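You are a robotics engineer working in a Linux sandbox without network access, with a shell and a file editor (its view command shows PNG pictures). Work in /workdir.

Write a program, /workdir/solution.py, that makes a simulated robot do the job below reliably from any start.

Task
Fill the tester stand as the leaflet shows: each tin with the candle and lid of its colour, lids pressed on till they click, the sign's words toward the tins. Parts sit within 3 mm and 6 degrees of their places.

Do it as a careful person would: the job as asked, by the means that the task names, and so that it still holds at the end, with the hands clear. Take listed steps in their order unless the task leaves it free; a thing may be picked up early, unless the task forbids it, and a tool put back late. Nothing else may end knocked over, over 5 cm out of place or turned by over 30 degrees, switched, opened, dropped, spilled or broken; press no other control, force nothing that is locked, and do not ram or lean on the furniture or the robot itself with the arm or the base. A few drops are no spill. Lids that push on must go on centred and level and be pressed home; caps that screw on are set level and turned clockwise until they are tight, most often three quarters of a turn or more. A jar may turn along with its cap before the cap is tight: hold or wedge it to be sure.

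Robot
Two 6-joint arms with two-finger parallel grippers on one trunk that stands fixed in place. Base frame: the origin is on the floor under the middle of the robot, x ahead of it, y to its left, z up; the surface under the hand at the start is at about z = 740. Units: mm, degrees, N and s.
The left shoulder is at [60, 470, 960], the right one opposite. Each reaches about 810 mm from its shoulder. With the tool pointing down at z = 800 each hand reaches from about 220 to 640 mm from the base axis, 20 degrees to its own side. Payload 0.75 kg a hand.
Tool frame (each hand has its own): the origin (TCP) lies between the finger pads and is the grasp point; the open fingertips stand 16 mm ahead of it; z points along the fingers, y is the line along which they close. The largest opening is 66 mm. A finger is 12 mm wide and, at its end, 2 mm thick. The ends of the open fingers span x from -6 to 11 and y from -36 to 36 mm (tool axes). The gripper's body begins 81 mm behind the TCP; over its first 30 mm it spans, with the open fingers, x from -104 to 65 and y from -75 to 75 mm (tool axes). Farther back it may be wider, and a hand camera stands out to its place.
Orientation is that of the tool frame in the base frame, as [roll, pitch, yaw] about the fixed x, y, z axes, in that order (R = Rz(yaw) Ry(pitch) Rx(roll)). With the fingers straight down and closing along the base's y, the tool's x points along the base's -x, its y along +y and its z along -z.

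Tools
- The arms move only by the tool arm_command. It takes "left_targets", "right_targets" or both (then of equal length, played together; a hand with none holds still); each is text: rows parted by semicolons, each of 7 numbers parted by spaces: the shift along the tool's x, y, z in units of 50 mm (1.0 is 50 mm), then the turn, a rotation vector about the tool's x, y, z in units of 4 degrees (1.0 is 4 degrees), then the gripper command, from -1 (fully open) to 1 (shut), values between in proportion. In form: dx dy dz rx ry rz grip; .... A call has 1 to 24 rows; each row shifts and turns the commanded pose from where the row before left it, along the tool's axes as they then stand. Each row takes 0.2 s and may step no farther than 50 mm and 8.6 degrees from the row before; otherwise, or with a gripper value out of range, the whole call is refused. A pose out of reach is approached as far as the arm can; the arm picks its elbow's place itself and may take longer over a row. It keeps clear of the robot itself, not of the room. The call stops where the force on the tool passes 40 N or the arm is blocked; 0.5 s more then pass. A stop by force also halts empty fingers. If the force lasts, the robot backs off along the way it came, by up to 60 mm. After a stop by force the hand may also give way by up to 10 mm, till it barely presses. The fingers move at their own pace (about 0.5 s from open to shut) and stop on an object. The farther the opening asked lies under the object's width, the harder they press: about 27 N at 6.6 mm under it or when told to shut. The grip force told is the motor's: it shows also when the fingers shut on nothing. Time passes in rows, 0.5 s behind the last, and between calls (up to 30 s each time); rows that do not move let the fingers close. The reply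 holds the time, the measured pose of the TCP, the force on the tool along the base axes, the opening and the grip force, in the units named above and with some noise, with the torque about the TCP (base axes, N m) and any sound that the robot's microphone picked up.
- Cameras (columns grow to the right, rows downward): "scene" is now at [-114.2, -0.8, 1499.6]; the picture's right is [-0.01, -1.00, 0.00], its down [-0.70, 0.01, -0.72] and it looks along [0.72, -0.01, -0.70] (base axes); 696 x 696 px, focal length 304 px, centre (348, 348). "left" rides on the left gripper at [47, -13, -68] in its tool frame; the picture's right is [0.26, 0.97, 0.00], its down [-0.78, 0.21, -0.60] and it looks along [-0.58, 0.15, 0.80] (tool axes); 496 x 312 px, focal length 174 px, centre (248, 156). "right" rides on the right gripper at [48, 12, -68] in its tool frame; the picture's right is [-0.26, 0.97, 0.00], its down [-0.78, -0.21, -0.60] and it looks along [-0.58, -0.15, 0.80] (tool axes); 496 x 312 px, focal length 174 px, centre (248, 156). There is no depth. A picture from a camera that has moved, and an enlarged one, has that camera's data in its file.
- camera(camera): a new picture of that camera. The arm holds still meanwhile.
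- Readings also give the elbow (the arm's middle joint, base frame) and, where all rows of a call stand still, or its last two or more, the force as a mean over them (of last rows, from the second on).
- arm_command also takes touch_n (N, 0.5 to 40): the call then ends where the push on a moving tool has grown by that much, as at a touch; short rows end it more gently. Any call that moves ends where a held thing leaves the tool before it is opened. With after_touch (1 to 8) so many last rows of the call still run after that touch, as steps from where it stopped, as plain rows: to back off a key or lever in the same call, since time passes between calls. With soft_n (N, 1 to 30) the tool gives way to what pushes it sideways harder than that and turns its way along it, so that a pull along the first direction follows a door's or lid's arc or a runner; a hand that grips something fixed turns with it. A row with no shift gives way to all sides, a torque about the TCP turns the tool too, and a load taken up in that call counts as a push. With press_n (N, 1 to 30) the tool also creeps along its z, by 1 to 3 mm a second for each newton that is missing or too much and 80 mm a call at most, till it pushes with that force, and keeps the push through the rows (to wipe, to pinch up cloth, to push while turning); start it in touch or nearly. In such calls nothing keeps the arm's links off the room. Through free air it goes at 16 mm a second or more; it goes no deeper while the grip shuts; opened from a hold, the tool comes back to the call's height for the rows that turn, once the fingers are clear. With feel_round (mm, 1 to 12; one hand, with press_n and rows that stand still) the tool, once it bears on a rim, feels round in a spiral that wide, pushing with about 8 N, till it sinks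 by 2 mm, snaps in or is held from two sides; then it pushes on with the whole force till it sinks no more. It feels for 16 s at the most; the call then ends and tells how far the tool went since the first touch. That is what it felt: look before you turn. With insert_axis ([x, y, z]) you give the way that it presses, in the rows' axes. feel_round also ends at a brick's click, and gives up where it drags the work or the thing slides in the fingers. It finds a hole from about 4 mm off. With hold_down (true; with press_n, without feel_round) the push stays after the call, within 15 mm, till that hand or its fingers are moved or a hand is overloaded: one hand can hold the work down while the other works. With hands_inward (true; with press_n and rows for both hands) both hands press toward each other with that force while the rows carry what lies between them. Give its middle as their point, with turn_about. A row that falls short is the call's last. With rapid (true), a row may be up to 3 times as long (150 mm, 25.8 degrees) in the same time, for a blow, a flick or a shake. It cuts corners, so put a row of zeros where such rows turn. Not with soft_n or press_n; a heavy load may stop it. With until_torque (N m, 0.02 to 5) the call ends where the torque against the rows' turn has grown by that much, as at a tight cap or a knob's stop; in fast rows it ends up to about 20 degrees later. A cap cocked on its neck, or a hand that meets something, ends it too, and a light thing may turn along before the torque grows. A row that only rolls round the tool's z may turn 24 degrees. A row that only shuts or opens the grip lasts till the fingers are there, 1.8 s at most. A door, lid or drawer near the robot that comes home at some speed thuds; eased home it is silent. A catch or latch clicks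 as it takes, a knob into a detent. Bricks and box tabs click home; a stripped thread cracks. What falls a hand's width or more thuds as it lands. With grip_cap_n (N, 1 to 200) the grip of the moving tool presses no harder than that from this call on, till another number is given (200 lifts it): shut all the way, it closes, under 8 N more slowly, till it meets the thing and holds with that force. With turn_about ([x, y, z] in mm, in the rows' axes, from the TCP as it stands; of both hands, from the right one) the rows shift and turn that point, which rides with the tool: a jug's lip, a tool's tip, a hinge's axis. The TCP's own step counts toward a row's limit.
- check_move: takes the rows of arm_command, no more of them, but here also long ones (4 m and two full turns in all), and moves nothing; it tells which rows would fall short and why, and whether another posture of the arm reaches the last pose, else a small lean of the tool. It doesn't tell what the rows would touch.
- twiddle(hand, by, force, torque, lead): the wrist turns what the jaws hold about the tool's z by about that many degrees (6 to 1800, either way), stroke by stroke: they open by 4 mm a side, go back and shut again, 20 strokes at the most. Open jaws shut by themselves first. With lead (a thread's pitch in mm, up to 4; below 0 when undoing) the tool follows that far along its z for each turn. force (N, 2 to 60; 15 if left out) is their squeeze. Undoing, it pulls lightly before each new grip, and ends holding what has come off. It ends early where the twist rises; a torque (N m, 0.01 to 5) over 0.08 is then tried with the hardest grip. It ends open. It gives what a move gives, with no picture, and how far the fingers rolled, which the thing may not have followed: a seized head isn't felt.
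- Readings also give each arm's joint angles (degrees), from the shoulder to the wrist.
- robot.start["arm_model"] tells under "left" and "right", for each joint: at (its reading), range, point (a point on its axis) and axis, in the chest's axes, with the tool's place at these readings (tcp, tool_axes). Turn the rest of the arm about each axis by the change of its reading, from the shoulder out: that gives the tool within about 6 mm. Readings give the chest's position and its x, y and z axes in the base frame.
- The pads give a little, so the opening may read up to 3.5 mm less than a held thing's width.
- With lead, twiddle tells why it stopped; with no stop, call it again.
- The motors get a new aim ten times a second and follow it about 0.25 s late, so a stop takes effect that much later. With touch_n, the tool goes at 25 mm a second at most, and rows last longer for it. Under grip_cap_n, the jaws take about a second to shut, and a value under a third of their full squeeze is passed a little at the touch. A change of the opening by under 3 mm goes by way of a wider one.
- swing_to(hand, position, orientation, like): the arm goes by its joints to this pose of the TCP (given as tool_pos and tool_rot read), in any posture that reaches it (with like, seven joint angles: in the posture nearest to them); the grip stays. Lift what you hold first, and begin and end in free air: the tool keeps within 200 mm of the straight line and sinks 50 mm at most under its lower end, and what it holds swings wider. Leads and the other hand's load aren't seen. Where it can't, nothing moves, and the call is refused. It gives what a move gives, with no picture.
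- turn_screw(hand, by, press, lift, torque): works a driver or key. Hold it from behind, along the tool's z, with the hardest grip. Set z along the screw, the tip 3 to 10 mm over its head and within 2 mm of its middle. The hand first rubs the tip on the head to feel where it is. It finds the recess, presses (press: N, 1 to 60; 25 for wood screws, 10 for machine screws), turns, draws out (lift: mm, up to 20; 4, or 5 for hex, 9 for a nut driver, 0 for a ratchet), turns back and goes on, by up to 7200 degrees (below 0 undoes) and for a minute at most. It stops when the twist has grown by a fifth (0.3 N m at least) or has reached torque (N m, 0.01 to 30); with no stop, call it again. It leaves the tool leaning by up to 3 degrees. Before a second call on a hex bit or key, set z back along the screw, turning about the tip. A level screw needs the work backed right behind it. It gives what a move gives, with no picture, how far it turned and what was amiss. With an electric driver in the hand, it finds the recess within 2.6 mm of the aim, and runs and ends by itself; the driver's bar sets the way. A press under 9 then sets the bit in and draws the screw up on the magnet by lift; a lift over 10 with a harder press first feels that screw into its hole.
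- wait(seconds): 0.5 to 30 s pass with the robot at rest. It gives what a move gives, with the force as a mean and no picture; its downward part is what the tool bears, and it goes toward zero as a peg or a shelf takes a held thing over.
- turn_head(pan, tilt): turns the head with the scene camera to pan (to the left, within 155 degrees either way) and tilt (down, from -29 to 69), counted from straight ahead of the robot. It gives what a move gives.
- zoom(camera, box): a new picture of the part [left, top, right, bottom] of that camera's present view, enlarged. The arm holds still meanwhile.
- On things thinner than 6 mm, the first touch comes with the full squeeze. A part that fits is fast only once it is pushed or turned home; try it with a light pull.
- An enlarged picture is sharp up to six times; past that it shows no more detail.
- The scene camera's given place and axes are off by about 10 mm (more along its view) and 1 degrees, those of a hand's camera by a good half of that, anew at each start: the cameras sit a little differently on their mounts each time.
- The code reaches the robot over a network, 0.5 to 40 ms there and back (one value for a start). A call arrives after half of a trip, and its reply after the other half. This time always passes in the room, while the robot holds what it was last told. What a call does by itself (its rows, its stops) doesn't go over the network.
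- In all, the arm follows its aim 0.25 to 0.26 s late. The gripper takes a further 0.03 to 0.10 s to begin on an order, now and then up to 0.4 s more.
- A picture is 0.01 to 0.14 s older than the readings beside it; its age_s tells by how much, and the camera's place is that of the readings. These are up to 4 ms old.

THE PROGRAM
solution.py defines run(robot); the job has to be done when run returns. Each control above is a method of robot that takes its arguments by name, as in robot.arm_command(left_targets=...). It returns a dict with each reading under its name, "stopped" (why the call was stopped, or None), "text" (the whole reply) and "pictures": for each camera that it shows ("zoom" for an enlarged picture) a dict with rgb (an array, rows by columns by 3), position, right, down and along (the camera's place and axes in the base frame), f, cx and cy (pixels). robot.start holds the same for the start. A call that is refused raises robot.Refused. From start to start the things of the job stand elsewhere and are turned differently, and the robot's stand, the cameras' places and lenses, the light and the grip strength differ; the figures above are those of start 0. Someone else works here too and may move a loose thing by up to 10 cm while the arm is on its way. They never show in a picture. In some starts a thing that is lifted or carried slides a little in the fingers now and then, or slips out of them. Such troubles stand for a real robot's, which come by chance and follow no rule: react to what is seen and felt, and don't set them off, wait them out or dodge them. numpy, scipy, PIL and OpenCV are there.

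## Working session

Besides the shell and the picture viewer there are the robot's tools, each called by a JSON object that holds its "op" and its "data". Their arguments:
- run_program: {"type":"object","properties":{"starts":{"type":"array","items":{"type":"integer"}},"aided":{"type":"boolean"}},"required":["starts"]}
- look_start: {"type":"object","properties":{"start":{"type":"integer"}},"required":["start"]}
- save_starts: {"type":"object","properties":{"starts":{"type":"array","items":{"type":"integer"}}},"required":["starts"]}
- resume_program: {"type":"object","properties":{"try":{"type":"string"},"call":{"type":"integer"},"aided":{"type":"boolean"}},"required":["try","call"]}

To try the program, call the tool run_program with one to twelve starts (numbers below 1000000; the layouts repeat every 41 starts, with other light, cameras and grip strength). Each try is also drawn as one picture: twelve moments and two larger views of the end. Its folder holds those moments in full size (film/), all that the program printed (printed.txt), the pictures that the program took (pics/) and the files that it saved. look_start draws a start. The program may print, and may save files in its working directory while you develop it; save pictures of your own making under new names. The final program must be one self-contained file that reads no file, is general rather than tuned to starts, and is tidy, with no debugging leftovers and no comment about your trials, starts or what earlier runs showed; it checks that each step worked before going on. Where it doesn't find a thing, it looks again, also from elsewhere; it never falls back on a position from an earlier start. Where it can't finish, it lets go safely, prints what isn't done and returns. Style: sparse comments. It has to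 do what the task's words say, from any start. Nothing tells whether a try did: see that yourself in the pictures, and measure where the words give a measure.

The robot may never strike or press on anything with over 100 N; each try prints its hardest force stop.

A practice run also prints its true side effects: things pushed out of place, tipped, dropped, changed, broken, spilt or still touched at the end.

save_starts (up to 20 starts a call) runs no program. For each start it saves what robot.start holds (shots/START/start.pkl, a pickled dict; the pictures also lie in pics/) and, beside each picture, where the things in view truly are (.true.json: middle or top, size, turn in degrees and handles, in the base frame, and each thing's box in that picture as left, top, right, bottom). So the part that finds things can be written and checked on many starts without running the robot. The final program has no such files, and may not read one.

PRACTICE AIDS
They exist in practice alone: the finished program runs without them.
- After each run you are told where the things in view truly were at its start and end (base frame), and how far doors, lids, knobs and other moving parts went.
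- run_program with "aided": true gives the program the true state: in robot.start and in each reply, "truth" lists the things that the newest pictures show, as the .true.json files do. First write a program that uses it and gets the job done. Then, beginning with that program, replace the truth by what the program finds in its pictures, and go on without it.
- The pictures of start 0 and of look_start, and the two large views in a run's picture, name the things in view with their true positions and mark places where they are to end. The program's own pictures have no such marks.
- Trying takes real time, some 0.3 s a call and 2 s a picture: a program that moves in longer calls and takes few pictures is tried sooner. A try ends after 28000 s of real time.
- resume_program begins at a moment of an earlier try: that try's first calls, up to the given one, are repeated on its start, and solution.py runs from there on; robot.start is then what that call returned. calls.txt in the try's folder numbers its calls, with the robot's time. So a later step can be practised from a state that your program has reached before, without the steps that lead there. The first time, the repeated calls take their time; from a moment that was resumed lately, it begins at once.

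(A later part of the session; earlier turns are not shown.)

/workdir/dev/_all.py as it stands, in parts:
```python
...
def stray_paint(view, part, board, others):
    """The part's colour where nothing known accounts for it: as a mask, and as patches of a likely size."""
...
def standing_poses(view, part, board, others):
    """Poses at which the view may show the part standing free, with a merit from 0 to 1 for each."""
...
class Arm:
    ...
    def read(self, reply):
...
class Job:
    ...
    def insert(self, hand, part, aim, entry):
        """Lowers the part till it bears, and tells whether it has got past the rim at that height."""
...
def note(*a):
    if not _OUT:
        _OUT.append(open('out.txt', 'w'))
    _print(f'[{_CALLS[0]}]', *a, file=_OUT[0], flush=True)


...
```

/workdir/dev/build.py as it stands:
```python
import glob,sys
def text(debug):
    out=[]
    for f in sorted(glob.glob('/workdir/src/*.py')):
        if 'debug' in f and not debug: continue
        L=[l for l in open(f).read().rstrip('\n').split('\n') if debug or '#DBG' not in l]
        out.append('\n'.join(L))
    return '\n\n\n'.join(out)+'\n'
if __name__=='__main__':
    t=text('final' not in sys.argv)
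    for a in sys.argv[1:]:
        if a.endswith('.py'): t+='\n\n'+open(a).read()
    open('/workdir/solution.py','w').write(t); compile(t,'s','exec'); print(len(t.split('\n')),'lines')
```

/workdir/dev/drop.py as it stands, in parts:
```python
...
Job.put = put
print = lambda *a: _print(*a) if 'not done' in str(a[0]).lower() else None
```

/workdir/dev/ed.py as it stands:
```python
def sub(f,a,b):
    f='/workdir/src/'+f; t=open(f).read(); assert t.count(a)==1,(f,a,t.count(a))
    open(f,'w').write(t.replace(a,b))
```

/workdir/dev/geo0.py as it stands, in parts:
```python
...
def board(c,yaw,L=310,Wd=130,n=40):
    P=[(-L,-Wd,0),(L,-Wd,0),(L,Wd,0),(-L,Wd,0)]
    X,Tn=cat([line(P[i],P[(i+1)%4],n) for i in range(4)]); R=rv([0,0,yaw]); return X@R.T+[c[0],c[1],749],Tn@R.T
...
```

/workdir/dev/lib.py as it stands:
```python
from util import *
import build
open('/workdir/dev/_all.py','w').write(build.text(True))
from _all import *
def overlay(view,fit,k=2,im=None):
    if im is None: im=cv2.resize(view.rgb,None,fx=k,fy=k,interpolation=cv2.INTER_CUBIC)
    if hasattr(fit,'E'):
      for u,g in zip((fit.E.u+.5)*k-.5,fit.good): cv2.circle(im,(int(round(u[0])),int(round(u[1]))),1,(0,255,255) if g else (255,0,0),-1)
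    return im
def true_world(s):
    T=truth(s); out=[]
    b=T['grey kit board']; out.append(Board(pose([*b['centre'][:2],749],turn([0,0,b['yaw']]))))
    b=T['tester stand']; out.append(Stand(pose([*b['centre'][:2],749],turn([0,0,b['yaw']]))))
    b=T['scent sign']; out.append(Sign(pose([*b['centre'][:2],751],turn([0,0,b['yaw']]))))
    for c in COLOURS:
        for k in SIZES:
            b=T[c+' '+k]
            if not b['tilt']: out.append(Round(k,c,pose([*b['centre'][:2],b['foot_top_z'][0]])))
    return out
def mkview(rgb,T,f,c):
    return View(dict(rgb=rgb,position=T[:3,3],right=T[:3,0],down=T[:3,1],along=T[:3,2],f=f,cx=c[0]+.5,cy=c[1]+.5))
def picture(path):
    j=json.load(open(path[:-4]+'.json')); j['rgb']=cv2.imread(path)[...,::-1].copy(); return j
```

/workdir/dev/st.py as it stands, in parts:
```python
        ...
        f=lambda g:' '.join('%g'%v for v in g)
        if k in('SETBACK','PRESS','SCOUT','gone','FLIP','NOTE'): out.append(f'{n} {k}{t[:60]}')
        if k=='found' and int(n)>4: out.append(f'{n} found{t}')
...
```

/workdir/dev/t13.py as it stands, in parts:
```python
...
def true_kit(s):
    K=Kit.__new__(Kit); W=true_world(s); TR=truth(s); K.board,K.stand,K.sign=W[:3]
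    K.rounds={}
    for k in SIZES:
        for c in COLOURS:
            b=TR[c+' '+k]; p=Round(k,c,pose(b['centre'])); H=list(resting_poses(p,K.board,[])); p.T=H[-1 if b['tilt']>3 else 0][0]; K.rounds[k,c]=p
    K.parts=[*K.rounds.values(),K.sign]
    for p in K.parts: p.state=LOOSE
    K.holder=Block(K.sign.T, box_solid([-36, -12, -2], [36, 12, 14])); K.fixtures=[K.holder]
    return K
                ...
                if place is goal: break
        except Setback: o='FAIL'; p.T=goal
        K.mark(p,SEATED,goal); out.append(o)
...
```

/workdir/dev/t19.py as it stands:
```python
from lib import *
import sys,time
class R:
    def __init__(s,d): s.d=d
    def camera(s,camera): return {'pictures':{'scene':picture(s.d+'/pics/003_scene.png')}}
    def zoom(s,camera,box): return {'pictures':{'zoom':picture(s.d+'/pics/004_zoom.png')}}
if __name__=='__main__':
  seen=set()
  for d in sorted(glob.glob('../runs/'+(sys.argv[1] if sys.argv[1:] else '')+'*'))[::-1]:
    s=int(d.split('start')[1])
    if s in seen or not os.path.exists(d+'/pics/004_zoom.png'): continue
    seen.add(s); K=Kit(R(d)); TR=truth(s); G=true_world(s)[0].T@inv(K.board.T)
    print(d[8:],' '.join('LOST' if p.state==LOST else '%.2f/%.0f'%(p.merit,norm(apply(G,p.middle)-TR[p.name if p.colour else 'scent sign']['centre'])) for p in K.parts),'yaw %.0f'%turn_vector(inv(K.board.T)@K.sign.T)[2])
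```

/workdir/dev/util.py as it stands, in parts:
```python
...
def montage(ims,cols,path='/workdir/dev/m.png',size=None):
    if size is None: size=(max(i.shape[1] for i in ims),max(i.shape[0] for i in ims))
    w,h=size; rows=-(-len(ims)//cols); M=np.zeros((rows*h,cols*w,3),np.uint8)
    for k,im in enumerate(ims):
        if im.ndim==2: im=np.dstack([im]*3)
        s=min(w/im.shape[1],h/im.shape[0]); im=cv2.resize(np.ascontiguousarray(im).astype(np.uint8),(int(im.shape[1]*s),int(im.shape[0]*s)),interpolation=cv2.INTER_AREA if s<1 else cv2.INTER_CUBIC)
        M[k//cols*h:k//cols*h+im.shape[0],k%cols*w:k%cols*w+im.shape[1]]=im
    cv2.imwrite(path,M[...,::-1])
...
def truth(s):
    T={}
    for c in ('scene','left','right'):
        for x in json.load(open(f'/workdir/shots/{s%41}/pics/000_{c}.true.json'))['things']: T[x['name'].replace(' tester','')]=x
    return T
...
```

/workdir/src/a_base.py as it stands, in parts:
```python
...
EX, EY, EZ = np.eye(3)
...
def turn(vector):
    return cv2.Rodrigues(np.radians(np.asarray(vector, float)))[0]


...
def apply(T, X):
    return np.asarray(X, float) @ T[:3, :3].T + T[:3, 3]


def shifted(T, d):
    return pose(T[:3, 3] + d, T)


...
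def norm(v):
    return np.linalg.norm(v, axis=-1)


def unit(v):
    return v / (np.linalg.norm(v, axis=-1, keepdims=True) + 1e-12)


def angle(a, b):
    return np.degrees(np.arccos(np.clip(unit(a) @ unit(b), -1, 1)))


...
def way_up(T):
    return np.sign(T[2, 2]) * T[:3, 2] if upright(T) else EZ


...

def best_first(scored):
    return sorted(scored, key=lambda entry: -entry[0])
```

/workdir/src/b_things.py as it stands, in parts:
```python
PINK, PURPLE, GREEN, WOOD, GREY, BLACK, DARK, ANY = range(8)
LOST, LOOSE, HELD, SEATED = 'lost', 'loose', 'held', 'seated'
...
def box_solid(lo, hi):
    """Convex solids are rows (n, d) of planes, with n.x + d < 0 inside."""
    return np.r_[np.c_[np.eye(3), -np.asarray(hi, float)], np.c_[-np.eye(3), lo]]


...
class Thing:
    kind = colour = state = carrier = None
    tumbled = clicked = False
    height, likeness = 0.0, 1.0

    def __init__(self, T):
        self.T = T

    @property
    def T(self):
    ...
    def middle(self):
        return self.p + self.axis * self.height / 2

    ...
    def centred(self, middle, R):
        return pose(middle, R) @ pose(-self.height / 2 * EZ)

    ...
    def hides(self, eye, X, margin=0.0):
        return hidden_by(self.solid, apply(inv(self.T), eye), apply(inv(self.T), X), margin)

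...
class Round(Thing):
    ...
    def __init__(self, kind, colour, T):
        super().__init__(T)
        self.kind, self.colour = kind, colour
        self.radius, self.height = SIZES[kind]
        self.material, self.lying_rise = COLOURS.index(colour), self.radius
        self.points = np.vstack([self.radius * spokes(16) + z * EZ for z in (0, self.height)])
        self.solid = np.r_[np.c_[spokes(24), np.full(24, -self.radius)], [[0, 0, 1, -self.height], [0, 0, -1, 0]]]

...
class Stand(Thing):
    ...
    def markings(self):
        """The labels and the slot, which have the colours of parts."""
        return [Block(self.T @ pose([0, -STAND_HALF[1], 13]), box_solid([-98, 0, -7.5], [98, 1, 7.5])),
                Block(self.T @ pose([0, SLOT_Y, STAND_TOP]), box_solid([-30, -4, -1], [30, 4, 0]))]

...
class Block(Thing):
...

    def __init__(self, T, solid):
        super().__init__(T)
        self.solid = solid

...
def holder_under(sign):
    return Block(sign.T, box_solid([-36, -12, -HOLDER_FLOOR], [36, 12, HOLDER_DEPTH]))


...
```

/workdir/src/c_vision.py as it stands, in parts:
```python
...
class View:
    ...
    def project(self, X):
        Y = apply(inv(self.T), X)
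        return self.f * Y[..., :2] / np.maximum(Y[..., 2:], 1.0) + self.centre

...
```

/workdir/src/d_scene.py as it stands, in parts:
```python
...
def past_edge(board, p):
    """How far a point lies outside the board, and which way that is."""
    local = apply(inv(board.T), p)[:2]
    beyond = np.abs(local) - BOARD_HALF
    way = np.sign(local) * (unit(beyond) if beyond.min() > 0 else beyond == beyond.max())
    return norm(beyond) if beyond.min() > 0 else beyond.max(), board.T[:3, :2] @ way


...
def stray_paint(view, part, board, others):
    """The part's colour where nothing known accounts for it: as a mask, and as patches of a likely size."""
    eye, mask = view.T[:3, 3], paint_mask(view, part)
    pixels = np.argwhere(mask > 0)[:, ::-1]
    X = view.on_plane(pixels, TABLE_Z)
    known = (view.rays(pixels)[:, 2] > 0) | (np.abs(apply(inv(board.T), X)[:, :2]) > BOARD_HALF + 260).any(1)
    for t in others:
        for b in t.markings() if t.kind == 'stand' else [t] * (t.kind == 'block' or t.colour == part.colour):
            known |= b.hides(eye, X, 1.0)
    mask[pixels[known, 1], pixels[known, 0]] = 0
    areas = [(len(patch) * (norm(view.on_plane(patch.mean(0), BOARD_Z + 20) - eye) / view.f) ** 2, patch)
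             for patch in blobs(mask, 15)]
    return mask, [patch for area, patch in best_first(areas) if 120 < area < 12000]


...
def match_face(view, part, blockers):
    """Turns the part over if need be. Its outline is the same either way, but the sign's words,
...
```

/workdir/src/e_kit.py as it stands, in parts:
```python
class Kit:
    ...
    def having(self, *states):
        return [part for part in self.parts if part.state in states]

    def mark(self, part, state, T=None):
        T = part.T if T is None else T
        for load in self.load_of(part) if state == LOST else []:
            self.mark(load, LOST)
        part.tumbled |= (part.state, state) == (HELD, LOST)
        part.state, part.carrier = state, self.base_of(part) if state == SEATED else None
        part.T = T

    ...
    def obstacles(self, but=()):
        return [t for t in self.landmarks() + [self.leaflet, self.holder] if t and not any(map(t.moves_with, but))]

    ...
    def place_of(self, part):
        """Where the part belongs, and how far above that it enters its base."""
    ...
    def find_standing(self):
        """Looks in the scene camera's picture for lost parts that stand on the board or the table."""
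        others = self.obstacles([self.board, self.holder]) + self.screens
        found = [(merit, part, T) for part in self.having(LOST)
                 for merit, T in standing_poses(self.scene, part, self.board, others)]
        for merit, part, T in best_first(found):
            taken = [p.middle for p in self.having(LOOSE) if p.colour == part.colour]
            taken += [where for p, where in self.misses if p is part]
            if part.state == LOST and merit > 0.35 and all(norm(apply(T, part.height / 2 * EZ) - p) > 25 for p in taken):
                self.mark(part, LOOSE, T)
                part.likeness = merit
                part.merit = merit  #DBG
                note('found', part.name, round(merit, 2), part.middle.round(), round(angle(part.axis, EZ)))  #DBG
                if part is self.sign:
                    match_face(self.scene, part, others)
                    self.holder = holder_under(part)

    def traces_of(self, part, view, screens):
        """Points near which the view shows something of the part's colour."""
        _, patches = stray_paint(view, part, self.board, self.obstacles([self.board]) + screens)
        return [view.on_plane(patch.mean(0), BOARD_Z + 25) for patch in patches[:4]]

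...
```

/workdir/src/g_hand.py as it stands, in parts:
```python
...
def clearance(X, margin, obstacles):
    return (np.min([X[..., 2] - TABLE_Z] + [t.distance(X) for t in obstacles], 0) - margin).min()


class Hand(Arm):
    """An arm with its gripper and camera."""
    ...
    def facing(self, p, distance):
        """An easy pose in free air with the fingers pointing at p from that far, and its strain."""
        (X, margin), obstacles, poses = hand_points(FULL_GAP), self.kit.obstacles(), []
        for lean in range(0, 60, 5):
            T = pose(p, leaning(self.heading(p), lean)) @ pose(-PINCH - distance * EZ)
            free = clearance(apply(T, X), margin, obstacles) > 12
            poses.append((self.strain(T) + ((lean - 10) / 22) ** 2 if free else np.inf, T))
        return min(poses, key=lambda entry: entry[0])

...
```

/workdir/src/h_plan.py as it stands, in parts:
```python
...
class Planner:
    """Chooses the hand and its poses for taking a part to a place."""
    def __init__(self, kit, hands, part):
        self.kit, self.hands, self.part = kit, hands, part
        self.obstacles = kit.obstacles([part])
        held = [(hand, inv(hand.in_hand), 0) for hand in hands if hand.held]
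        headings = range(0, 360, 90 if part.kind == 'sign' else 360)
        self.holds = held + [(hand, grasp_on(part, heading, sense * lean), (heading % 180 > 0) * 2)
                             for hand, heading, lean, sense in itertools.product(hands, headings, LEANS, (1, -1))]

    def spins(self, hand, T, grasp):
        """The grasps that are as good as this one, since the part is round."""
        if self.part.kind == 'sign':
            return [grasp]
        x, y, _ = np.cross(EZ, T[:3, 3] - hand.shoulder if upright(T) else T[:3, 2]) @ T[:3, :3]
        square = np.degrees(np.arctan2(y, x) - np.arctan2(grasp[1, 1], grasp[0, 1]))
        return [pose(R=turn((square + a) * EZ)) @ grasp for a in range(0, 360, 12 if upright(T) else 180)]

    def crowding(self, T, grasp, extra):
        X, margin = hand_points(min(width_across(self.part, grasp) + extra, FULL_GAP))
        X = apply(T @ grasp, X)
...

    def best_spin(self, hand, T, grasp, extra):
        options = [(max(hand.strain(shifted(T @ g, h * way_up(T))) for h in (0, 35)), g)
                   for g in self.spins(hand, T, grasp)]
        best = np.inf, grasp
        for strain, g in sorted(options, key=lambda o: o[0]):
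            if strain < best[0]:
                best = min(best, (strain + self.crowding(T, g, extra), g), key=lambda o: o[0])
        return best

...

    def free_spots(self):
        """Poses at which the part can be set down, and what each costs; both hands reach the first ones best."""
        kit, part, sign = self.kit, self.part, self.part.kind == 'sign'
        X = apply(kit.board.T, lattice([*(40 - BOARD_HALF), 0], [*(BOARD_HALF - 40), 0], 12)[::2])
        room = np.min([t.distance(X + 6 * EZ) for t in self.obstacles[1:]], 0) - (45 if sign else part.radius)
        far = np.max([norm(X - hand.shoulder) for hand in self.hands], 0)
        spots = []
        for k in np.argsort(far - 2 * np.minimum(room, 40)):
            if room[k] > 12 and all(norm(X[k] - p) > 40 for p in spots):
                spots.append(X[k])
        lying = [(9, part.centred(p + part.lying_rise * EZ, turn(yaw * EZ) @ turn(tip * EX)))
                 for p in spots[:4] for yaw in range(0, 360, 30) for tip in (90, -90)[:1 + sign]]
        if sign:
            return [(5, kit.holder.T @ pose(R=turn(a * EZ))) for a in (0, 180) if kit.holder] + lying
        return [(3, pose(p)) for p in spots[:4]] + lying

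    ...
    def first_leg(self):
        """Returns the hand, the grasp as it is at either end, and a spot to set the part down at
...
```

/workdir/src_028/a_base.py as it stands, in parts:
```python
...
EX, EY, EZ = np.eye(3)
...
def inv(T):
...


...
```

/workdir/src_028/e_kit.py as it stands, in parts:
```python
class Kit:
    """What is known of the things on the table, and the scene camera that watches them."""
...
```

```bash
cd /workdir/dev; cat >> ed.py <<'E'
def cut(f,a,b,new):
    p='/workdir/src/'+f; t=open(p).read(); i=t.index(a); j=t.index(b,i) if b else len(t)
    open(p,'w').write(t[:i]+new+t[j:])
E
python3 - <<'E'
from ed import *
sub('d_scene.py',"""        for b in t.markings() if t.kind == 'stand' else [t] * (t.kind == 'block' or t.colour == part.colour):
            known |= b.hides(eye, X, 1.0)""","""        if t.kind == 'block' or t.material == part.material:
            known |= t.hides(eye, X, 1.0)""")
sub('b_things.py',"kind = colour = state = carrier = None","kind = colour = material = state = carrier = None")
sub('e_kit.py',"self.obstacles([self.board]) + screens)","self.obstacles() + self.stand.markings() + screens)")
E
python3 t19.py 02 | grep -E "start(23|15|16|0) "; python3 - <<'E'
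import sys; sys.path.insert(0,'/workdir/dev')
from util import *
T=truth(23); print(T['purple lid'],T['tester stand'])
E
sed -i 's/H=list(resting_poses(p,K.board,\[\]))/H=list(resting_poses(p,K.board))/; s/; K.fixtures=\[K.holder\]/; K.leaflet=None/; s/except Setback/except TypeError/' t13.py; python3 t13.py
```

```text
029_start15 0.80/1 0.68/1 0.85/1 0.89/3 0.60/3 0.83/3 0.73/5 0.87/1 0.97/2 0.87/0 yaw 1
026_start23 0.68/2 0.84/2 0.73/2 0.90/3 0.88/4 0.95/4 0.82/1 LOST 0.85/0 0.77/2 yaw 0
026_start16 0.73/4 0.86/5 0.83/3 0.59/6 0.92/4 0.81/3 0.81/2 0.83/1 0.89/1 0.95/1 yaw -0
025_start0 0.74/2 0.57/1 0.84/1 0.85/3 0.88/3 0.88/3 0.88/1 0.94/1 0.88/1 0.90/1 yaw 0
{'name': 'purple tester lid', 'centre': [516.0, -131.0, 755.0], 'size': [57.0, 57.0, 12.0], 'yaw': 178.0, 'tilt': 0, 'foot_top_z': [749.0, 761.0], 'box': [239, 145, 265, 169]} {'name': 'tester stand', 'centre': [371.0, -150.0, 758.0], 'size': [212.0, 100.0, 24.0], 'yaw': -105.0, 'tilt': 7, 'foot_top_z': [739.0, 778.0], 'box': [139, 56, 288, 125]}
0 L30(1) R17(0) L10(4)R30 R30(2) L10(4)R17 R10(0) R30(2) R17(0) R10(0) R40(4) 8s
1 L30(1) L10(3)R17 L10(4)R30 R10(0) L17(4)R17 R30(2) R0(0) R10(1) R30(2) R24(1) 9s
2 L30(1) L17(0) L30(1) L10(0) L17(1) L30(3) L10(0) R24(1) R17(1) L45(4) 6s
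3 L24(1) R35(1) L24(4)R24 L24(2) L35(3) L10(4)R24 R40(3) R24(1) R17(1) R55(8) 9s
4 L10(0) L10(0) L17(0) L17(1) L45(5) L17(1) L10(0) R35(3) R30(1) L35(2) 6s
5 L10(0) L24(1) R10(0) L10(0) L24(1) R10(0) L10(0) R17(0) R17(0) R35(3) 6s
6 L35(2) R35(2) L30(1) L35(3) L30(2) L30(2) L35(2) R35(3) R17(0) R35(2) 6s
7 L10(0) L10(0) L24(1) L0(0) L17(1) L24(2) R10(0) R10(0) R17(1) L35(2) 7s
8 L40(3) R10(0) R10(0) R17(1) L10(3)R10 L10(3)R10 R17(1) R10(1) R10(0) R24w(3) 8s
9 L55(7) L17(0) L10(0) L17(2) L10(0) L10(0) R17(0) R30(1) R45(5) L24(4) 8s
10 L17(0) L30(1) L40(3) L17(1) L30(2) L40(5) L17(0) L30(1) R17(0) R55(10) 7s
11 L45(4) L24(1) L35(2) L17(1) L24(1) R17(1) R10(0) R17(0) R30(1) R10(1) 6s
12 R30(2) L10(4)R30 R24(0) R35(3) L24(4)R10 R24(1) R10(1) R10(0) R24(1) R10(1) 8s
13 L0(3)R17 R24(0) L35(2) L10(4)R10 R24(1) L35(3) R10(0) R24(1) R40(3) R24(1) 8s
14 L35(2) L35(3) L40(3) L35(3) L35(3) R35(3) R10(0) R17(1) R35(2) R24(1) 6s
15 L10(0) L10(1) L24(1) L0(0) L17(1) L24(1) R40(3) L24(0) R10(0) L40(3) 6s
16 L10(0) L17(1) L35(2) L10(1) L17(1) R30(2) R10(3)L10 L24(1) R30(2) L40(3) 7s
17 R40(3) L10(0) L10(0) L17(1) L10(0) L35(4) R40(4) R24(2) L17(0) R24(1) 6s
18 R40(3) L10(3)R24 L35(1) R17(1) R24(1) R30(2) R17(1) R24(1) R30(1) R17(1) 6s
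19 L24(0) L24(1) R35(2) L10(1) L24(2) R10(0) R30(2) R17(0) R10(0) R35(3) 6s
20 L45(4) L45(4) L55(7) L30(2) L40(4) L45(6) R17(0) L40(4) R45(6) R10(9)R40 10s
21 L35(2) L17(1) L10(0) L35(4) L17(1) L10(0) R17(0) L17(0) R40(4) R24(2) 6s
22 L10(1) L10(0) L10(0) L0(0) L10(0) L24(1) L24(1) R40(3) R10(3)L10 L30(2) 7s
23 R40(3) L35(1) L24(4)R24 L24(2) L35(3) L35(5)R17 R10(0) R10(1) R17(0) R10(0) 10s
24 L10(0) L24(0) L35(2) L10(1) L24(1) L35(3) L24(0) R35(2) R24(0) L55(12) 8s
25 L24(0) R10(0) L10(3)R10 L17(1) R17(1) L0(4)R10 R10(0) R0(0) R0(0) R10(0) 8s
26 L40(3) L30(1) L17(1) L40(4) L30(2) L17(1) R24(1) L30(1) R10(3)L17 R35(3) 7s
27 L35(2) L10(3)R10 R0(0) L35(3) R10(0) R17(1) R17(1) R10(1) R10(0) R24w(3) 6s
28 R17(0) R35(2) L10(4)R24 L40(3) L17(4)R24 R0(1) R17(0) R10(0) R0(0) R24(1) 9s
29 L0(0) L17(0) L24(0) L0(0) L17(1) L24(2) R17(1) R30(3) R10(4)L24 R50w(9) 8s
30 L10(0) L17(0) L30(2) L10(0) L17(1) L30(2) R40(4) R17(0) R17(1) R24w(3) 6s
```

```bash
cd /workdir/dev; python3 - <<'E'
from t19 import *
ims=[]
for d,nm in (('029_start15','purple candle'),('026_start23','purple lid'),('026_start16','pink candle'),('025_start0','purple tin')):
    K=Kit(R('../runs/'+d)); v=K.scene; p=[p for p in K.parts if p.name==nm][0]; s=int(d.split('start')[1])
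    c=apply(K.board.T@inv(true_world(s)[0].T),truth(s)[nm]['centre'])
    print(d,c,truth(s)[nm]['tilt'],[(round(m,2),apply(T,p.height/2*EZ).round(),round(angle(T[:3,2],EZ))) for m,T in standing_poses(v,p,K.board,[K.stand,K.leaflet])])
    u=v.project(c).astype(int); sl=np.s_[u[1]-50:u[1]+50,u[0]-50:u[0]+50]
    ims+=[v.rgb[sl],255*stray_paint(v,p,K.board,[K.stand,K.leaflet])[0][sl]]
montage(ims,4,size=(300,300))
E
```

```text
029_start15 [583.5  139.67 764.  ] 0 [(np.float64(0.29), array([562., 566., 752.]), 0), (np.float64(0.57), array([ 335., -104.,  761.]), 0), (np.float64(0.61), array([585., 140., 761.]), 0), (np.float64(0.27), array([580., 139., 761.]), 21), (np.float64(0.08), array([307., 257., 756.]), 12)]
026_start23 [ 510.62 -144.89  755.  ] 0 [(np.float64(0.52), array([418., 346., 752.]), 12), (np.float64(0.33), array([ 509., -145.,  755.]), 0), (np.float64(0.32), array([613.,  44., 755.]), 0), (np.float64(0.34), array([762., -94., 746.]), 0), (np.float64(0.34), array([763., -95., 746.]), 0)]
026_start16 [335.47 125.6  763.  ] 26 [(np.float64(0.39), array([ 478., -179.,  761.]), 0), (np.float64(0.23), array([566., 231., 761.]), 0), (np.float64(0.5), array([336., 127., 761.]), 0), (np.float64(0.58), array([340., 128., 760.]), 33)]
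025_start0 [355.46 -96.07 763.  ] 12 [(np.float64(0.37), array([ 634., -259.,  767.]), 0), (np.float64(0.4), array([ 629., -256.,  767.]), 22), (np.float64(0.27), array([549., 181., 767.]), 0), (np.float64(0.2), array([361., -97., 758.]), 0), (np.float64(0.57), array([356., -96., 763.]), 12), (np.float64(0.2), array([361., -97., 758.]), 0), (np.float64(0.57), array([356., -96., 763.]), 12), (np.float64(0.06), array([614., 499., 758.]), 0), (np.float64(0.06), array([618., 496., 758.]), 0)]
```

View /workdir/dev/m.png

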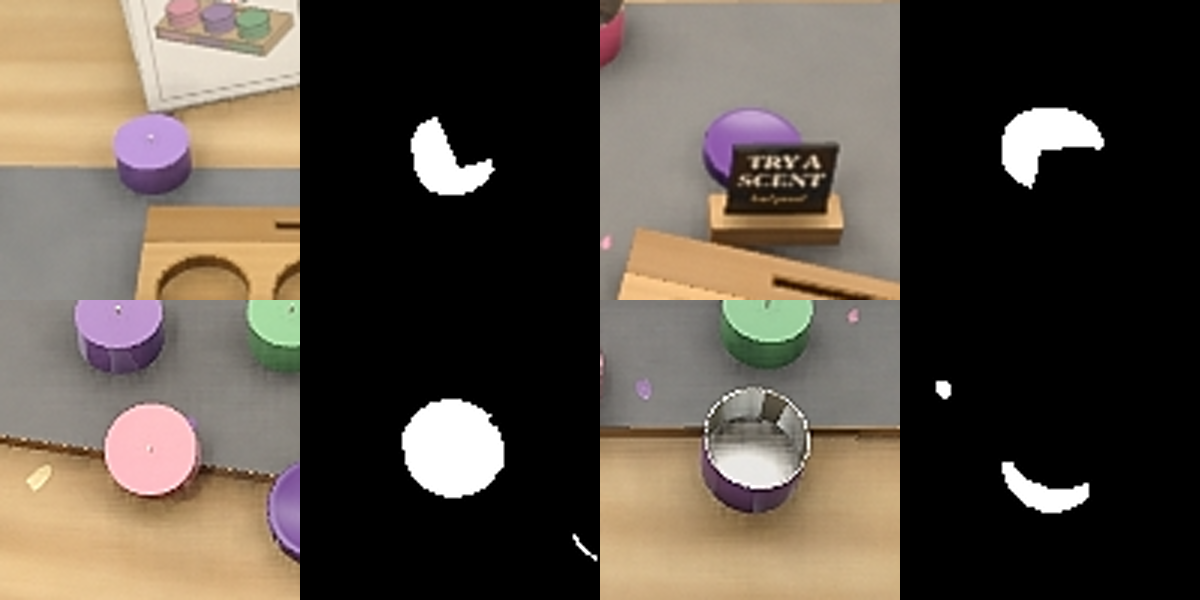

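```bash
cd /workdir/dev; python3 - <<'E'
from ed import *
sub('d_scene.py',"""        if t.kind == 'block' or t.material == part.material:
            known |= t.hides(eye, X, 1.0)""","""        if t.material in (part.material, ANY):
            known |= t.hides(eye, X, 1.0)
        elif t.kind == 'block':
            known |= t.hides(eye, X - 45 * unit(X - eye))""")
sub('b_things.py',"box_solid([-98, 0, -7.5], [98, 1, 7.5]))","box_solid([-98, 0, -7.5], [98, 1, 7.5]), ANY)")
sub('b_things.py',"box_solid([-30, -4, -1], [30, 4, 0]))","box_solid([-30, -4, -1], [30, 4, 0]), ANY)")
sub('b_things.py',"""    def __init__(self, T, solid):
        super().__init__(T)
        self.solid = solid""","""    def __init__(self, T, solid, material=None):
        super().__init__(T)
        self.solid, self.material = solid, material""")
cut('e_kit.py',"        others = self.obstacles([self.board, self.holder]) + self.screens","    def traces_of",'''        for least in (0.55, 0.38):
            others = self.obstacles([self.board, self.holder if self.sign.state == LOST else None]) + self.screens
            found = [(merit, part, T) for part in self.having(LOST)
                     for merit, T in standing_poses(self.scene, part, self.board, others) if merit > least]
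            for merit, part, T in best_first(found):
                taken = [p.middle for p in self.having(LOOSE) if p.colour == part.colour]
                taken += [where for p, where in self.misses if p is part]
                if part.state == LOST and all(norm(apply(T, part.height / 2 * EZ) - p) > 25 for p in taken):
                    self.mark(part, LOOSE, T)
                    part.likeness = merit
                    part.merit = merit  #DBG
                    note('found', part.name, round(merit, 2), part.middle.round(), round(angle(part.axis, EZ)))  #DBG
                    if part is self.sign:
                        match_face(self.scene, part, others)
                        self.holder = holder_under(part)

''')
cut('h_plan.py',"    def best_spin","    def free_spots",'''    def awkwardness(self, hand, T, grasp):
        up = way_up(T) @ (T @ grasp)[:3, :3]
        if up[2] > -0.35:
            return np.inf
        lean = angle(up, -EZ)
        strain = max(hand.strain(shifted(T @ grasp, h * way_up(T))) for h in (0, 35))
        return strain + ((lean - 12) / 31) ** 2 + (up[0] > 0) * lean / 40

    def best_spin(self, hand, T, grasp, extra):
        best = np.inf, grasp
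        for cost, g in sorted(((self.awkwardness(hand, T, g), g) for g in self.spins(hand, T, grasp)), key=score_of):
            if cost < best[0]:
                best = min(best, (cost + self.crowding(T, g, extra), g), key=score_of)
        return best

    def costs(self, T, extra):
        """What each hold costs with the part at T and the fingers that much wider."""
        return np.array([self.best_spin(hand, T, grasp, extra)[0] + penalty for hand, grasp, penalty in self.holds])

''')
sub('h_plan.py',"(heading % 180 > 0) * 2)","heading % 180 > 0)")
sub('a_base.py',"""def best_first(scored):
    return sorted(scored, key=lambda entry: -entry[0])""","""def score_of(entry):
    return entry[0]


def best_first(scored):
    return sorted(scored, key=score_of, reverse=True)""")
sub('g_hand.py',"key=lambda entry: entry[0]","key=score_of")
E
python3 t19.py 02 | grep -E "start(23|15|16|0) "; python3 t13.py 0 20 24; sed -i "s/'FLIP','NOTE'/'FLIP','NOTE','TUMBLED'/" st.py; sed -i "s/'not done' in/'not in place' in/" drop.py; cat > t24.py <<'E'
from t13 import *
H=[Hand(R,'left'),Hand(R,'right')]; rng=np.random.default_rng(0); kind=sys.argv[1]
for s in range(int(sys.argv[2])):
    K=true_kit(s); p=[q for q in K.parts if q.kind==kind][-1]
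    for q in K.parts[:K.parts.index(p)]: K.mark(q,SEATED,K.place_of(q)[0])
    while True:
        m=p.p+rng.random()*(K.place_of(p)[0][:3,3]-p.p)+rng.normal(0,30,3); m[2]=749+(6 if kind=='lid' else p.lying_rise)
        T=p.centred(m,turn(rng.uniform(0,360)*EZ)@turn((180 if kind=='lid' else rng.choice([90,-90]))*EX)@turn(rng.uniform(0,360)*(kind!='sign')*EZ))
        if clearance(apply(T,p.points)+3*EZ,0,K.obstacles([p])[1:])>8 and past_edge(K.board,m)[0]<-10: break
    p.T=T; o=''; t0=time.time()
    for i in range(5):
        P=Planner(K,H,p); leg=P.first_leg()
        if not leg: o+=' FAIL(%.0f)'%P.costs(p.T,20).min(); break
        h,a,b,place=leg; o+=' '+h.side[0].upper()+'%d'%round(angle(a[:3,2],-EZ))+'(%.0f)'%P.total
        if place is None: break
        p.T=place; o+='->%d'%angle(p.axis,EZ)
    print(s,m[:2].round(),o,'%.0fs'%(time.time()-t0),flush=True)
E
(timeout 500 python3 t24.py sign 14 > a.txt &  (timeout 250 python3 t24.py candle 8; timeout 250 python3 t24.py lid 6) > b.txt; wait); cat a.txt b.txt
```

```text
029_start15 0.80/1 0.68/1 0.85/1 0.89/3 0.91/3 0.83/3 0.73/5 0.87/1 0.97/2 0.87/0 yaw 1
026_start23 0.68/2 0.84/2 0.73/2 0.90/3 0.88/4 0.95/4 0.82/1 0.88/2 0.85/1 0.77/2 yaw 0
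026_start16 0.73/4 0.86/5 0.83/3 0.59/6 0.92/4 0.81/3 0.81/2 0.83/1 0.89/1 0.95/1 yaw -0
025_start0 0.74/2 0.57/1 0.84/1 0.85/3 0.88/3 0.88/3 0.88/1 0.94/1 0.88/1 0.90/1 yaw 0
0 L30(1) R17(0) L10(4)R30 R30(2) L10(4)R17 R10(0) R30(2) R17(0) R10(0) R40(4) 9s
20 L45(4) L45(4) L55(7) L30(2) L40(4) L45(6) R17(0) L40(4) R45(6) R10(9)R40 13s
24 L10(0) L24(0) L35(2) L10(1) L24(1) L35(3) L24(0) R35(2) R24(0) L55(12) 9s
0 [ 532. -238.]  R90(30)->90 R45(18)->0 R40(4) 6s
1 [ 456. -229.]  R45(15)->0 R24(1) 3s
2 [ 491. -149.]  R65(10) 0s
3 [ 561. -173.]  R102(40)->90 R45(27)->0 R10(14)->0 R50(8) 9s
4 [360. -69.]  R65(22)->0 R10(8)->0 L35(2) 4s
5 [ 497. -197.]  R90(28)->90 R35(15)->0 R35(3) 6s
6 [ 537. -162.]  R115(21)->90 L50(8) 3s
7 [ 487. -134.]  R45(9) 0s
8 [ 440. -137.]  R50(19)->0 R24(3) 3s
9 [351. -84.]  R90(22)->90 R55(9) 2s
10 [432. -68.]  R60(9) 0s
11 [ 454. -153.]  R65(17)->0 R10(0) 3s
12 [ 432. -187.]  R40(13)->0 R10(0) 3s
13 [ 495. -253.]  R55(15)->0 R24(1) 3s
0 [ 409. -118.]  R60(7) 2s
1 [361. 107.]  L78(15)->90 R40(6) 5s
2 [413. 294.]  L40(7) 2s
3 [490. 251.]  L65(8) 2s
4 [522. 250.]  L45(6) 2s
5 [ 507. -175.]  R35(6) 2s
6 [612. 190.]  L115(16)->90 L40(6) 5s
7 [477. 149.]  L102(15)->90 L45(6) 5s
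0 [ 557. -215.]  R130(19)->90 R55(6) 6s
1 [ 564. -180.]  R140(23)->90 L35(9)->0 R30(1) 7s
2 [358. -68.]  L125(18)->90 L40(4) 6s
3 [421. -72.]  L140(18)->90 R55(5) 6s
4 [ 538. -125.]  R130(19)->90 L45(5) 6s
5 [ 540. -195.]  R135(18)->90 R55(5) 6s
```

```bash
cd /workdir/dev; cat only.py; python3 build.py drop.py
```

```text
ONLY=['sign']
1932 lines
```

{"op": "run_program", "data": {"starts": [42,45,47,48], "aided": true}}

```text
start 42: the program ran to its end; ended at 538 s after 419 calls; force stops 0; side effects: none; picture: runs/033_start42/film.png
truly, at the start (base frame, mm): tester stand middle [507.0, -61.0, 761.0], turned 10.0 degrees; pink tester tin middle [550.0, 70.0, 767.0], turned 32.0 degrees; pink tester candle middle [312.0, 31.0, 761.0], turned 73.0 degrees; purple tester tin middle [395.0, 257.0, 767.0], turned 58.0 degrees; purple tester candle middle [640.0, 264.0, 755.0], turned 15.0 degrees; green tester tin middle [485.0, 277.0, 767.0], turned 155.0 degrees; green tester candle middle [310.0, 133.0, 760.0], turned -61.0 degrees; scent sign middle [403.0, -192.0, 786.0], turned -91.0 degrees; pink tester lid middle [356.0, -246.0, 755.0], turned 83.0 degrees; purple tester lid middle [387.0, -323.0, 755.0], turned -94.0 degrees; green tester lid middle [473.0, -306.0, 755.0], turned -156.0 degrees; grey kit board middle [456.0, -25.0, 752.0], turned -91.0 degrees
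truly, at the end (base frame, mm): tester stand middle [509.0, -60.0, 761.0], turned 11.0 degrees; pink tester tin middle [445.0, -86.0, 779.0], turned -16.0 degrees; purple tester tin middle [511.0, -73.0, 779.0], turned 33.0 degrees; purple tester candle middle [511.0, -73.0, 779.0], turned -32.0 degrees; green tester tin middle [578.0, -60.0, 779.0], turned 84.0 degrees; scent sign middle [502.0, -26.0, 794.0], turned 11.0 degrees; pink tester lid middle [445.0, -86.0, 793.0], turned 43.0 degrees; purple tester lid middle [511.0, -73.0, 793.0], turned -167.0 degrees; green tester lid middle [578.0, -60.0, 793.0], turned -131.0 degrees; brown shipping carton left bottom flap middle [340.0, -710.0, 749.0], turned to 0.0 degrees (shut 90.0, open 0.0); brown shipping carton front bottom flap middle [336.0, -745.0, 742.0], turned to 0.0 degrees (shut 90.0, open 0.0); brown shipping carton left wall middle [430.0, -710.0, 749.0], turned to 2.0 degrees (shut 90.0, open 0.0); brown shipping carton middle [430.0, -745.0, 742.0], turned -90.0 degrees; purple t-shirt middle [515.0, 652.0, 773.0], its own corners (two of the hem, then the upper outer ends) [[489.0, 608.0, 775.0], [480.0, 631.0, 741.0], [522.0, 692.0, 741.0], [540.0, 535.0, 751.0]], the middle of its top edge [578.0, 645.0, 742.0], 18% lying open; brown shipping carton left top flap middle [520.0, -710.0, 749.0], turned to 0.0 degrees (shut 90.0, open 0.0); brown shipping carton front top flap middle [524.0, -745.0, 742.0], turned to 0.0 degrees (shut 90.0, open 0.0)
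truly, parts that move: brown shipping carton left bottom flap turns from 90 (shut) to 0 (open) degrees: 0 at the start, 0 to 0 on the way, 0 at the end; brown shipping carton front bottom flap turns from 90 (shut) to 0 (open) degrees: 0 at the start, 0 to 0 on the way, 0 at the end; brown shipping carton left wall turns from 90 (shut) to 0 (open) degrees: 2 at the start, 2 to 2 on the way, 2 at the end; brown shipping carton left top flap turns from 90 (shut) to 0 (open) degrees: 0 at the start, 0 to 0 on the way, 0 at the end; brown shipping carton front top flap turns from 90 (shut) to 0 (open) degrees: 0 at the start, 0 to 0 on the way, 0 at the end

start 45: the program ran to its end; ended at 391 s after 317 calls; force stops 0; side effects: none; picture: runs/033_start45/film.png
truly, at the start (base frame, mm): tester stand middle [490.0, 80.0, 761.0], turned -90.0 degrees; pink tester tin middle [484.0, 443.0, 758.0], turned 114.0 degrees; pink tester candle middle [593.0, 172.0, 764.0], turned -60.0 degrees; purple tester tin middle [377.0, 340.0, 767.0], turned -112.0 degrees; purple tester candle middle [605.0, 76.0, 762.0], turned -107.0 degrees; green tester tin middle [343.0, 163.0, 767.0], turned -5.0 degrees; green tester candle middle [591.0, 340.0, 764.0], turned 45.0 degrees; scent sign middle [415.0, -88.0, 786.0], turned -90.0 degrees; pink tester lid middle [293.0, 82.0, 746.0], turned -71.0 degrees; purple tester lid middle [504.0, -171.0, 755.0], turned -82.0 degrees; green tester lid middle [606.0, -211.0, 752.0], turned 39.0 degrees; grey kit board middle [465.0, 80.0, 752.0], turned -90.0 degrees
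truly, at the end (base frame, mm): tester stand middle [490.0, 80.0, 761.0], turned -90.0 degrees; pink tester tin middle [476.0, 148.0, 779.0], turned 83.0 degrees; purple tester tin middle [477.0, 80.0, 779.0], turned 180.0 degrees; green tester tin middle [476.0, 11.0, 779.0], turned -54.0 degrees; scent sign middle [526.0, 80.0, 794.0], turned -90.0 degrees; pink tester lid middle [476.0, 148.0, 793.0], turned -50.0 degrees; purple tester lid middle [477.0, 80.0, 793.0], turned -130.0 degrees; green tester lid middle [476.0, 11.0, 793.0], turned 62.0 degrees; brown shipping carton left bottom flap middle [340.0, -610.0, 749.0], turned to 0.0 degrees (shut 90.0, open 0.0); brown shipping carton front bottom flap middle [336.0, -645.0, 742.0], turned to 0.0 degrees (shut 90.0, open 0.0); brown shipping carton left wall middle [430.0, -610.0, 749.0], turned to 2.0 degrees (shut 90.0, open 0.0); brown shipping carton back bottom flap middle [336.0, -815.0, 752.0], turned to 0.0 degrees (shut 90.0, open 0.0); brown shipping carton left top flap middle [520.0, -610.0, 749.0], turned to 0.0 degrees (shut 90.0, open 0.0); brown shipping carton front top flap middle [524.0, -645.0, 742.0], turned to 0.0 degrees (shut 90.0, open 0.0); purple t-shirt middle [515.0, 752.0, 773.0], its own corners (two of the hem, then the upper outer ends) [[489.0, 708.0, 775.0], [480.0, 731.0, 741.0], [522.0, 792.0, 741.0], [540.0, 635.0, 751.0]], the middle of its top edge [578.0, 745.0, 742.0], 18% lying open; brown shipping carton back wall middle [430.0, -815.0, 752.0], turned to 178.0 degrees (shut 90.0, open 0.0)
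truly, parts that move: brown shipping carton left bottom flap turns from 90 (shut) to 0 (open) degrees: 0 at the start, 0 to 0 on the way, 0 at the end; brown shipping carton front bottom flap turns from 90 (shut) to 0 (open) degrees: 0 at the start, 0 to 0 on the way, 0 at the end; brown shipping carton left wall turns from 90 (shut) to 0 (open) degrees: 2 at the start, 2 to 2 on the way, 2 at the end; brown shipping carton back bottom flap turns from 90 (shut) to 0 (open) degrees: 0 at the start, 0 to 0 on the way, 0 at the end; brown shipping carton left top flap turns from 90 (shut) to 0 (open) degrees: 0 at the start, 0 to 0 on the way, 0 at the end; brown shipping carton front top flap turns from 90 (shut) to 0 (open) degrees: 0 at the start, 0 to 0 on the way, 0 at the end; brown shipping carton back wall turns from 90 (shut) to 0 (open) degrees: 178 at the start, 178 to 178 on the way, 178 at the end

start 47: the program ran to its end; ended at 1119 s after 750 calls; force stops 1, the hardest at 40 N; side effects: none; picture: runs/033_start47/film.png
truly, at the start (base frame, mm): tester stand middle [560.0, 1.0, 761.0], turned -139.0 degrees; pink tester tin middle [420.0, 257.0, 767.0], turned -179.0 degrees; pink tester candle middle [340.0, 55.0, 755.0], turned 45.0 degrees; purple tester tin middle [358.0, 145.0, 762.0], turned -138.0 degrees; purple tester candle middle [589.0, 265.0, 764.0], turned 61.0 degrees; green tester tin middle [617.0, 354.0, 758.0], turned 103.0 degrees; green tester candle middle [593.0, 168.0, 764.0], turned -102.0 degrees; scent sign middle [465.0, -188.0, 786.0], turned -90.0 degrees; pink tester lid middle [382.0, -63.0, 755.0], turned -158.0 degrees; purple tester lid middle [390.0, -184.0, 755.0], turned 82.0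 degrees; green tester lid middle [514.0, -276.0, 755.0], turned -117.0 degrees; grey kit board middle [515.0, -20.0, 752.0], turned -90.0 degrees; tester stand leaflet middle [815.0, -54.0, 873.0], turned -93.0 degrees
truly, at the end (base frame, mm): tester stand middle [560.0, 4.0, 761.0], turned -139.0 degrees; pink tester tin middle [601.0, 59.0, 779.0], turned 94.0 degrees; purple tester tin middle [551.0, 14.0, 779.0], turned -144.0 degrees; green tester tin middle [499.0, -30.0, 779.0], turned 42.0 degrees; scent sign middle [583.0, -24.0, 794.0], turned -139.0 degrees; pink tester lid middle [601.0, 59.0, 793.0], turned -79.0 degrees; purple tester lid middle [551.0, 14.0, 793.0], turned -13.0 degrees; green tester lid middle [499.0, -30.0, 793.0], turned -149.0 degrees; brown shipping carton left bottom flap middle [390.0, -710.0, 749.0], turned to 0.0 degrees (shut 90.0, open 0.0); brown shipping carton front bottom flap middle [386.0, -745.0, 742.0], turned to 0.0 degrees (shut 90.0, open 0.0); brown shipping carton left wall middle [480.0, -710.0, 749.0], turned to 2.0 degrees (shut 90.0, open 0.0); brown shipping carton middle [480.0, -745.0, 742.0], turned -90.0 degrees; purple t-shirt middle [565.0, 652.0, 773.0], its own corners (two of the hem, then the upper outer ends) [[539.0, 608.0, 775.0], [530.0, 631.0, 741.0], [572.0, 692.0, 741.0], [590.0, 535.0, 751.0]], the middle of its top edge [628.0, 645.0, 742.0], 18% lying open; brown shipping carton left top flap middle [570.0, -710.0, 749.0], turned to 0.0 degrees (shut 90.0, open 0.0); brown shipping carton front top flap middle [574.0, -745.0, 742.0], turned to 0.0 degrees (shut 90.0, open 0.0); brown shipping carton back bottom flap middle [386.0, -915.0, 752.0], turned to 0.0 degrees (shut 90.0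, open 0.0)
truly, parts that move: brown shipping carton left bottom flap turns from 90 (shut) to 0 (open) degrees: 0 at the start, 0 to 0 on the way, 0 at the end; brown shipping carton front bottom flap turns from 90 (shut) to 0 (open) degrees: 0 at the start, 0 to 0 on the way, 0 at the end; brown shipping carton left wall turns from 90 (shut) to 0 (open) degrees: 2 at the start, 2 to 2 on the way, 2 at the end; brown shipping carton left top flap turns from 90 (shut) to 0 (open) degrees: 0 at the start, 0 to 0 on the way, 0 at the end; brown shipping carton front top flap turns from 90 (shut) to 0 (open) degrees: 0 at the start, 0 to 0 on the way, 0 at the end; brown shipping carton back bottom flap turns from 90 (shut) to 0 (open) degrees: 0 at the start, 0 to 0 on the way, 0 at the end

start 48: the program ran to its end; ended at 948 s after 523 calls; force stops 0; side effects: none; picture: runs/033_start48/film.png
truly, at the start (base frame, mm): tester stand middle [415.0, 4.0, 761.0], turned -22.0 degrees; pink tester tin middle [393.0, 181.0, 767.0], turned 10.0 degrees; pink tester candle middle [315.0, 330.0, 764.0], turned -46.0 degrees; purple tester tin middle [425.0, 284.0, 767.0], turned -90.0 degrees; purple tester candle middle [640.0, 291.0, 755.0], turned 94.0 degrees; green tester tin middle [303.0, 185.0, 767.0], turned 25.0 degrees; green tester candle middle [465.0, 360.0, 760.0], turned -46.0 degrees; scent sign middle [365.0, -138.0, 786.0], turned -90.0 degrees; pink tester lid middle [487.0, -235.0, 755.0], turned 159.0 degrees; purple tester lid middle [495.0, -140.0, 755.0], turned 90.0 degrees; green tester lid middle [312.0, -285.0, 754.0], turned 130.0 degrees; grey kit board middle [415.0, 30.0, 752.0], turned -90.0 degrees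; tester stand leaflet middle [686.0, -32.0, 873.0], turned -96.0 degrees
truly, at the end (base frame, mm): tester stand middle [415.0, 4.0, 761.0], turned -22.0 degrees; pink tester tin middle [347.0, 17.0, 779.0], turned -6.0 degrees; purple tester tin middle [410.0, -8.0, 779.0], turned -116.0 degrees; green tester tin middle [473.0, -33.0, 779.0], turned 87.0 degrees; scent sign middle [412.0, -103.0, 760.0], turned -42.0 degrees; pink tester lid middle [347.0, 17.0, 793.0], turned 178.0 degrees; purple tester lid middle [410.0, -8.0, 793.0], turned 82.0 degrees; green tester lid middle [473.0, -33.0, 793.0], turned -126.0 degrees; brown shipping carton left bottom flap middle [290.0, -660.0, 749.0], turned to 0.0 degrees (shut 90.0, open 0.0); brown shipping carton left wall middle [380.0, -660.0, 749.0], turned to 2.0 degrees (shut 90.0, open 0.0); brown shipping carton front bottom flap middle [286.0, -695.0, 742.0], turned to 0.0 degrees (shut 90.0, open 0.0); brown shipping carton middle [380.0, -695.0, 742.0], turned -90.0 degrees; purple t-shirt middle [465.0, 702.0, 773.0], its own corners (two of the hem, then the upper outer ends) [[439.0, 658.0, 775.0], [430.0, 681.0, 741.0], [472.0, 742.0, 741.0], [489.0, 585.0, 751.0]], the middle of its top edge [528.0, 696.0, 742.0], 18% lying open; brown shipping carton left top flap middle [470.0, -660.0, 749.0], turned to 0.0 degrees (shut 90.0, open 0.0); brown shipping carton front top flap middle [474.0, -695.0, 742.0], turned to 0.0 degrees (shut 90.0, open 0.0); brown shipping carton back bottom flap middle [287.0, -865.0, 752.0], turned to 0.0 degrees (shut 90.0, open 0.0)
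truly, parts that move: brown shipping carton left bottom flap turns from 90 (shut) to 0 (open) degrees: 0 at the start, 0 to 0 on the way, 0 at the end; brown shipping carton left wall turns from 90 (shut) to 0 (open) degrees: 2 at the start, 2 to 2 on the way, 2 at the end; brown shipping carton front bottom flap turns from 90 (shut) to 0 (open) degrees: 0 at the start, 0 to 0 on the way, 0 at the end; brown shipping carton left top flap turns from 90 (shut) to 0 (open) degrees: 0 at the start, 0 to 0 on the way, 0 at the end; brown shipping carton front top flap turns from 90 (shut) to 0 (open) degrees: 0 at the start, 0 to 0 on the way, 0 at the end; brown shipping carton back bottom flap turns from 90 (shut) to 0 (open) degrees: 0 at the start, 0 to 0 on the way, 0 at the end
Not in place: sign
```

```bash
cd /workdir/dev; python3 st.py 030 50
```

```text
(no output)
```

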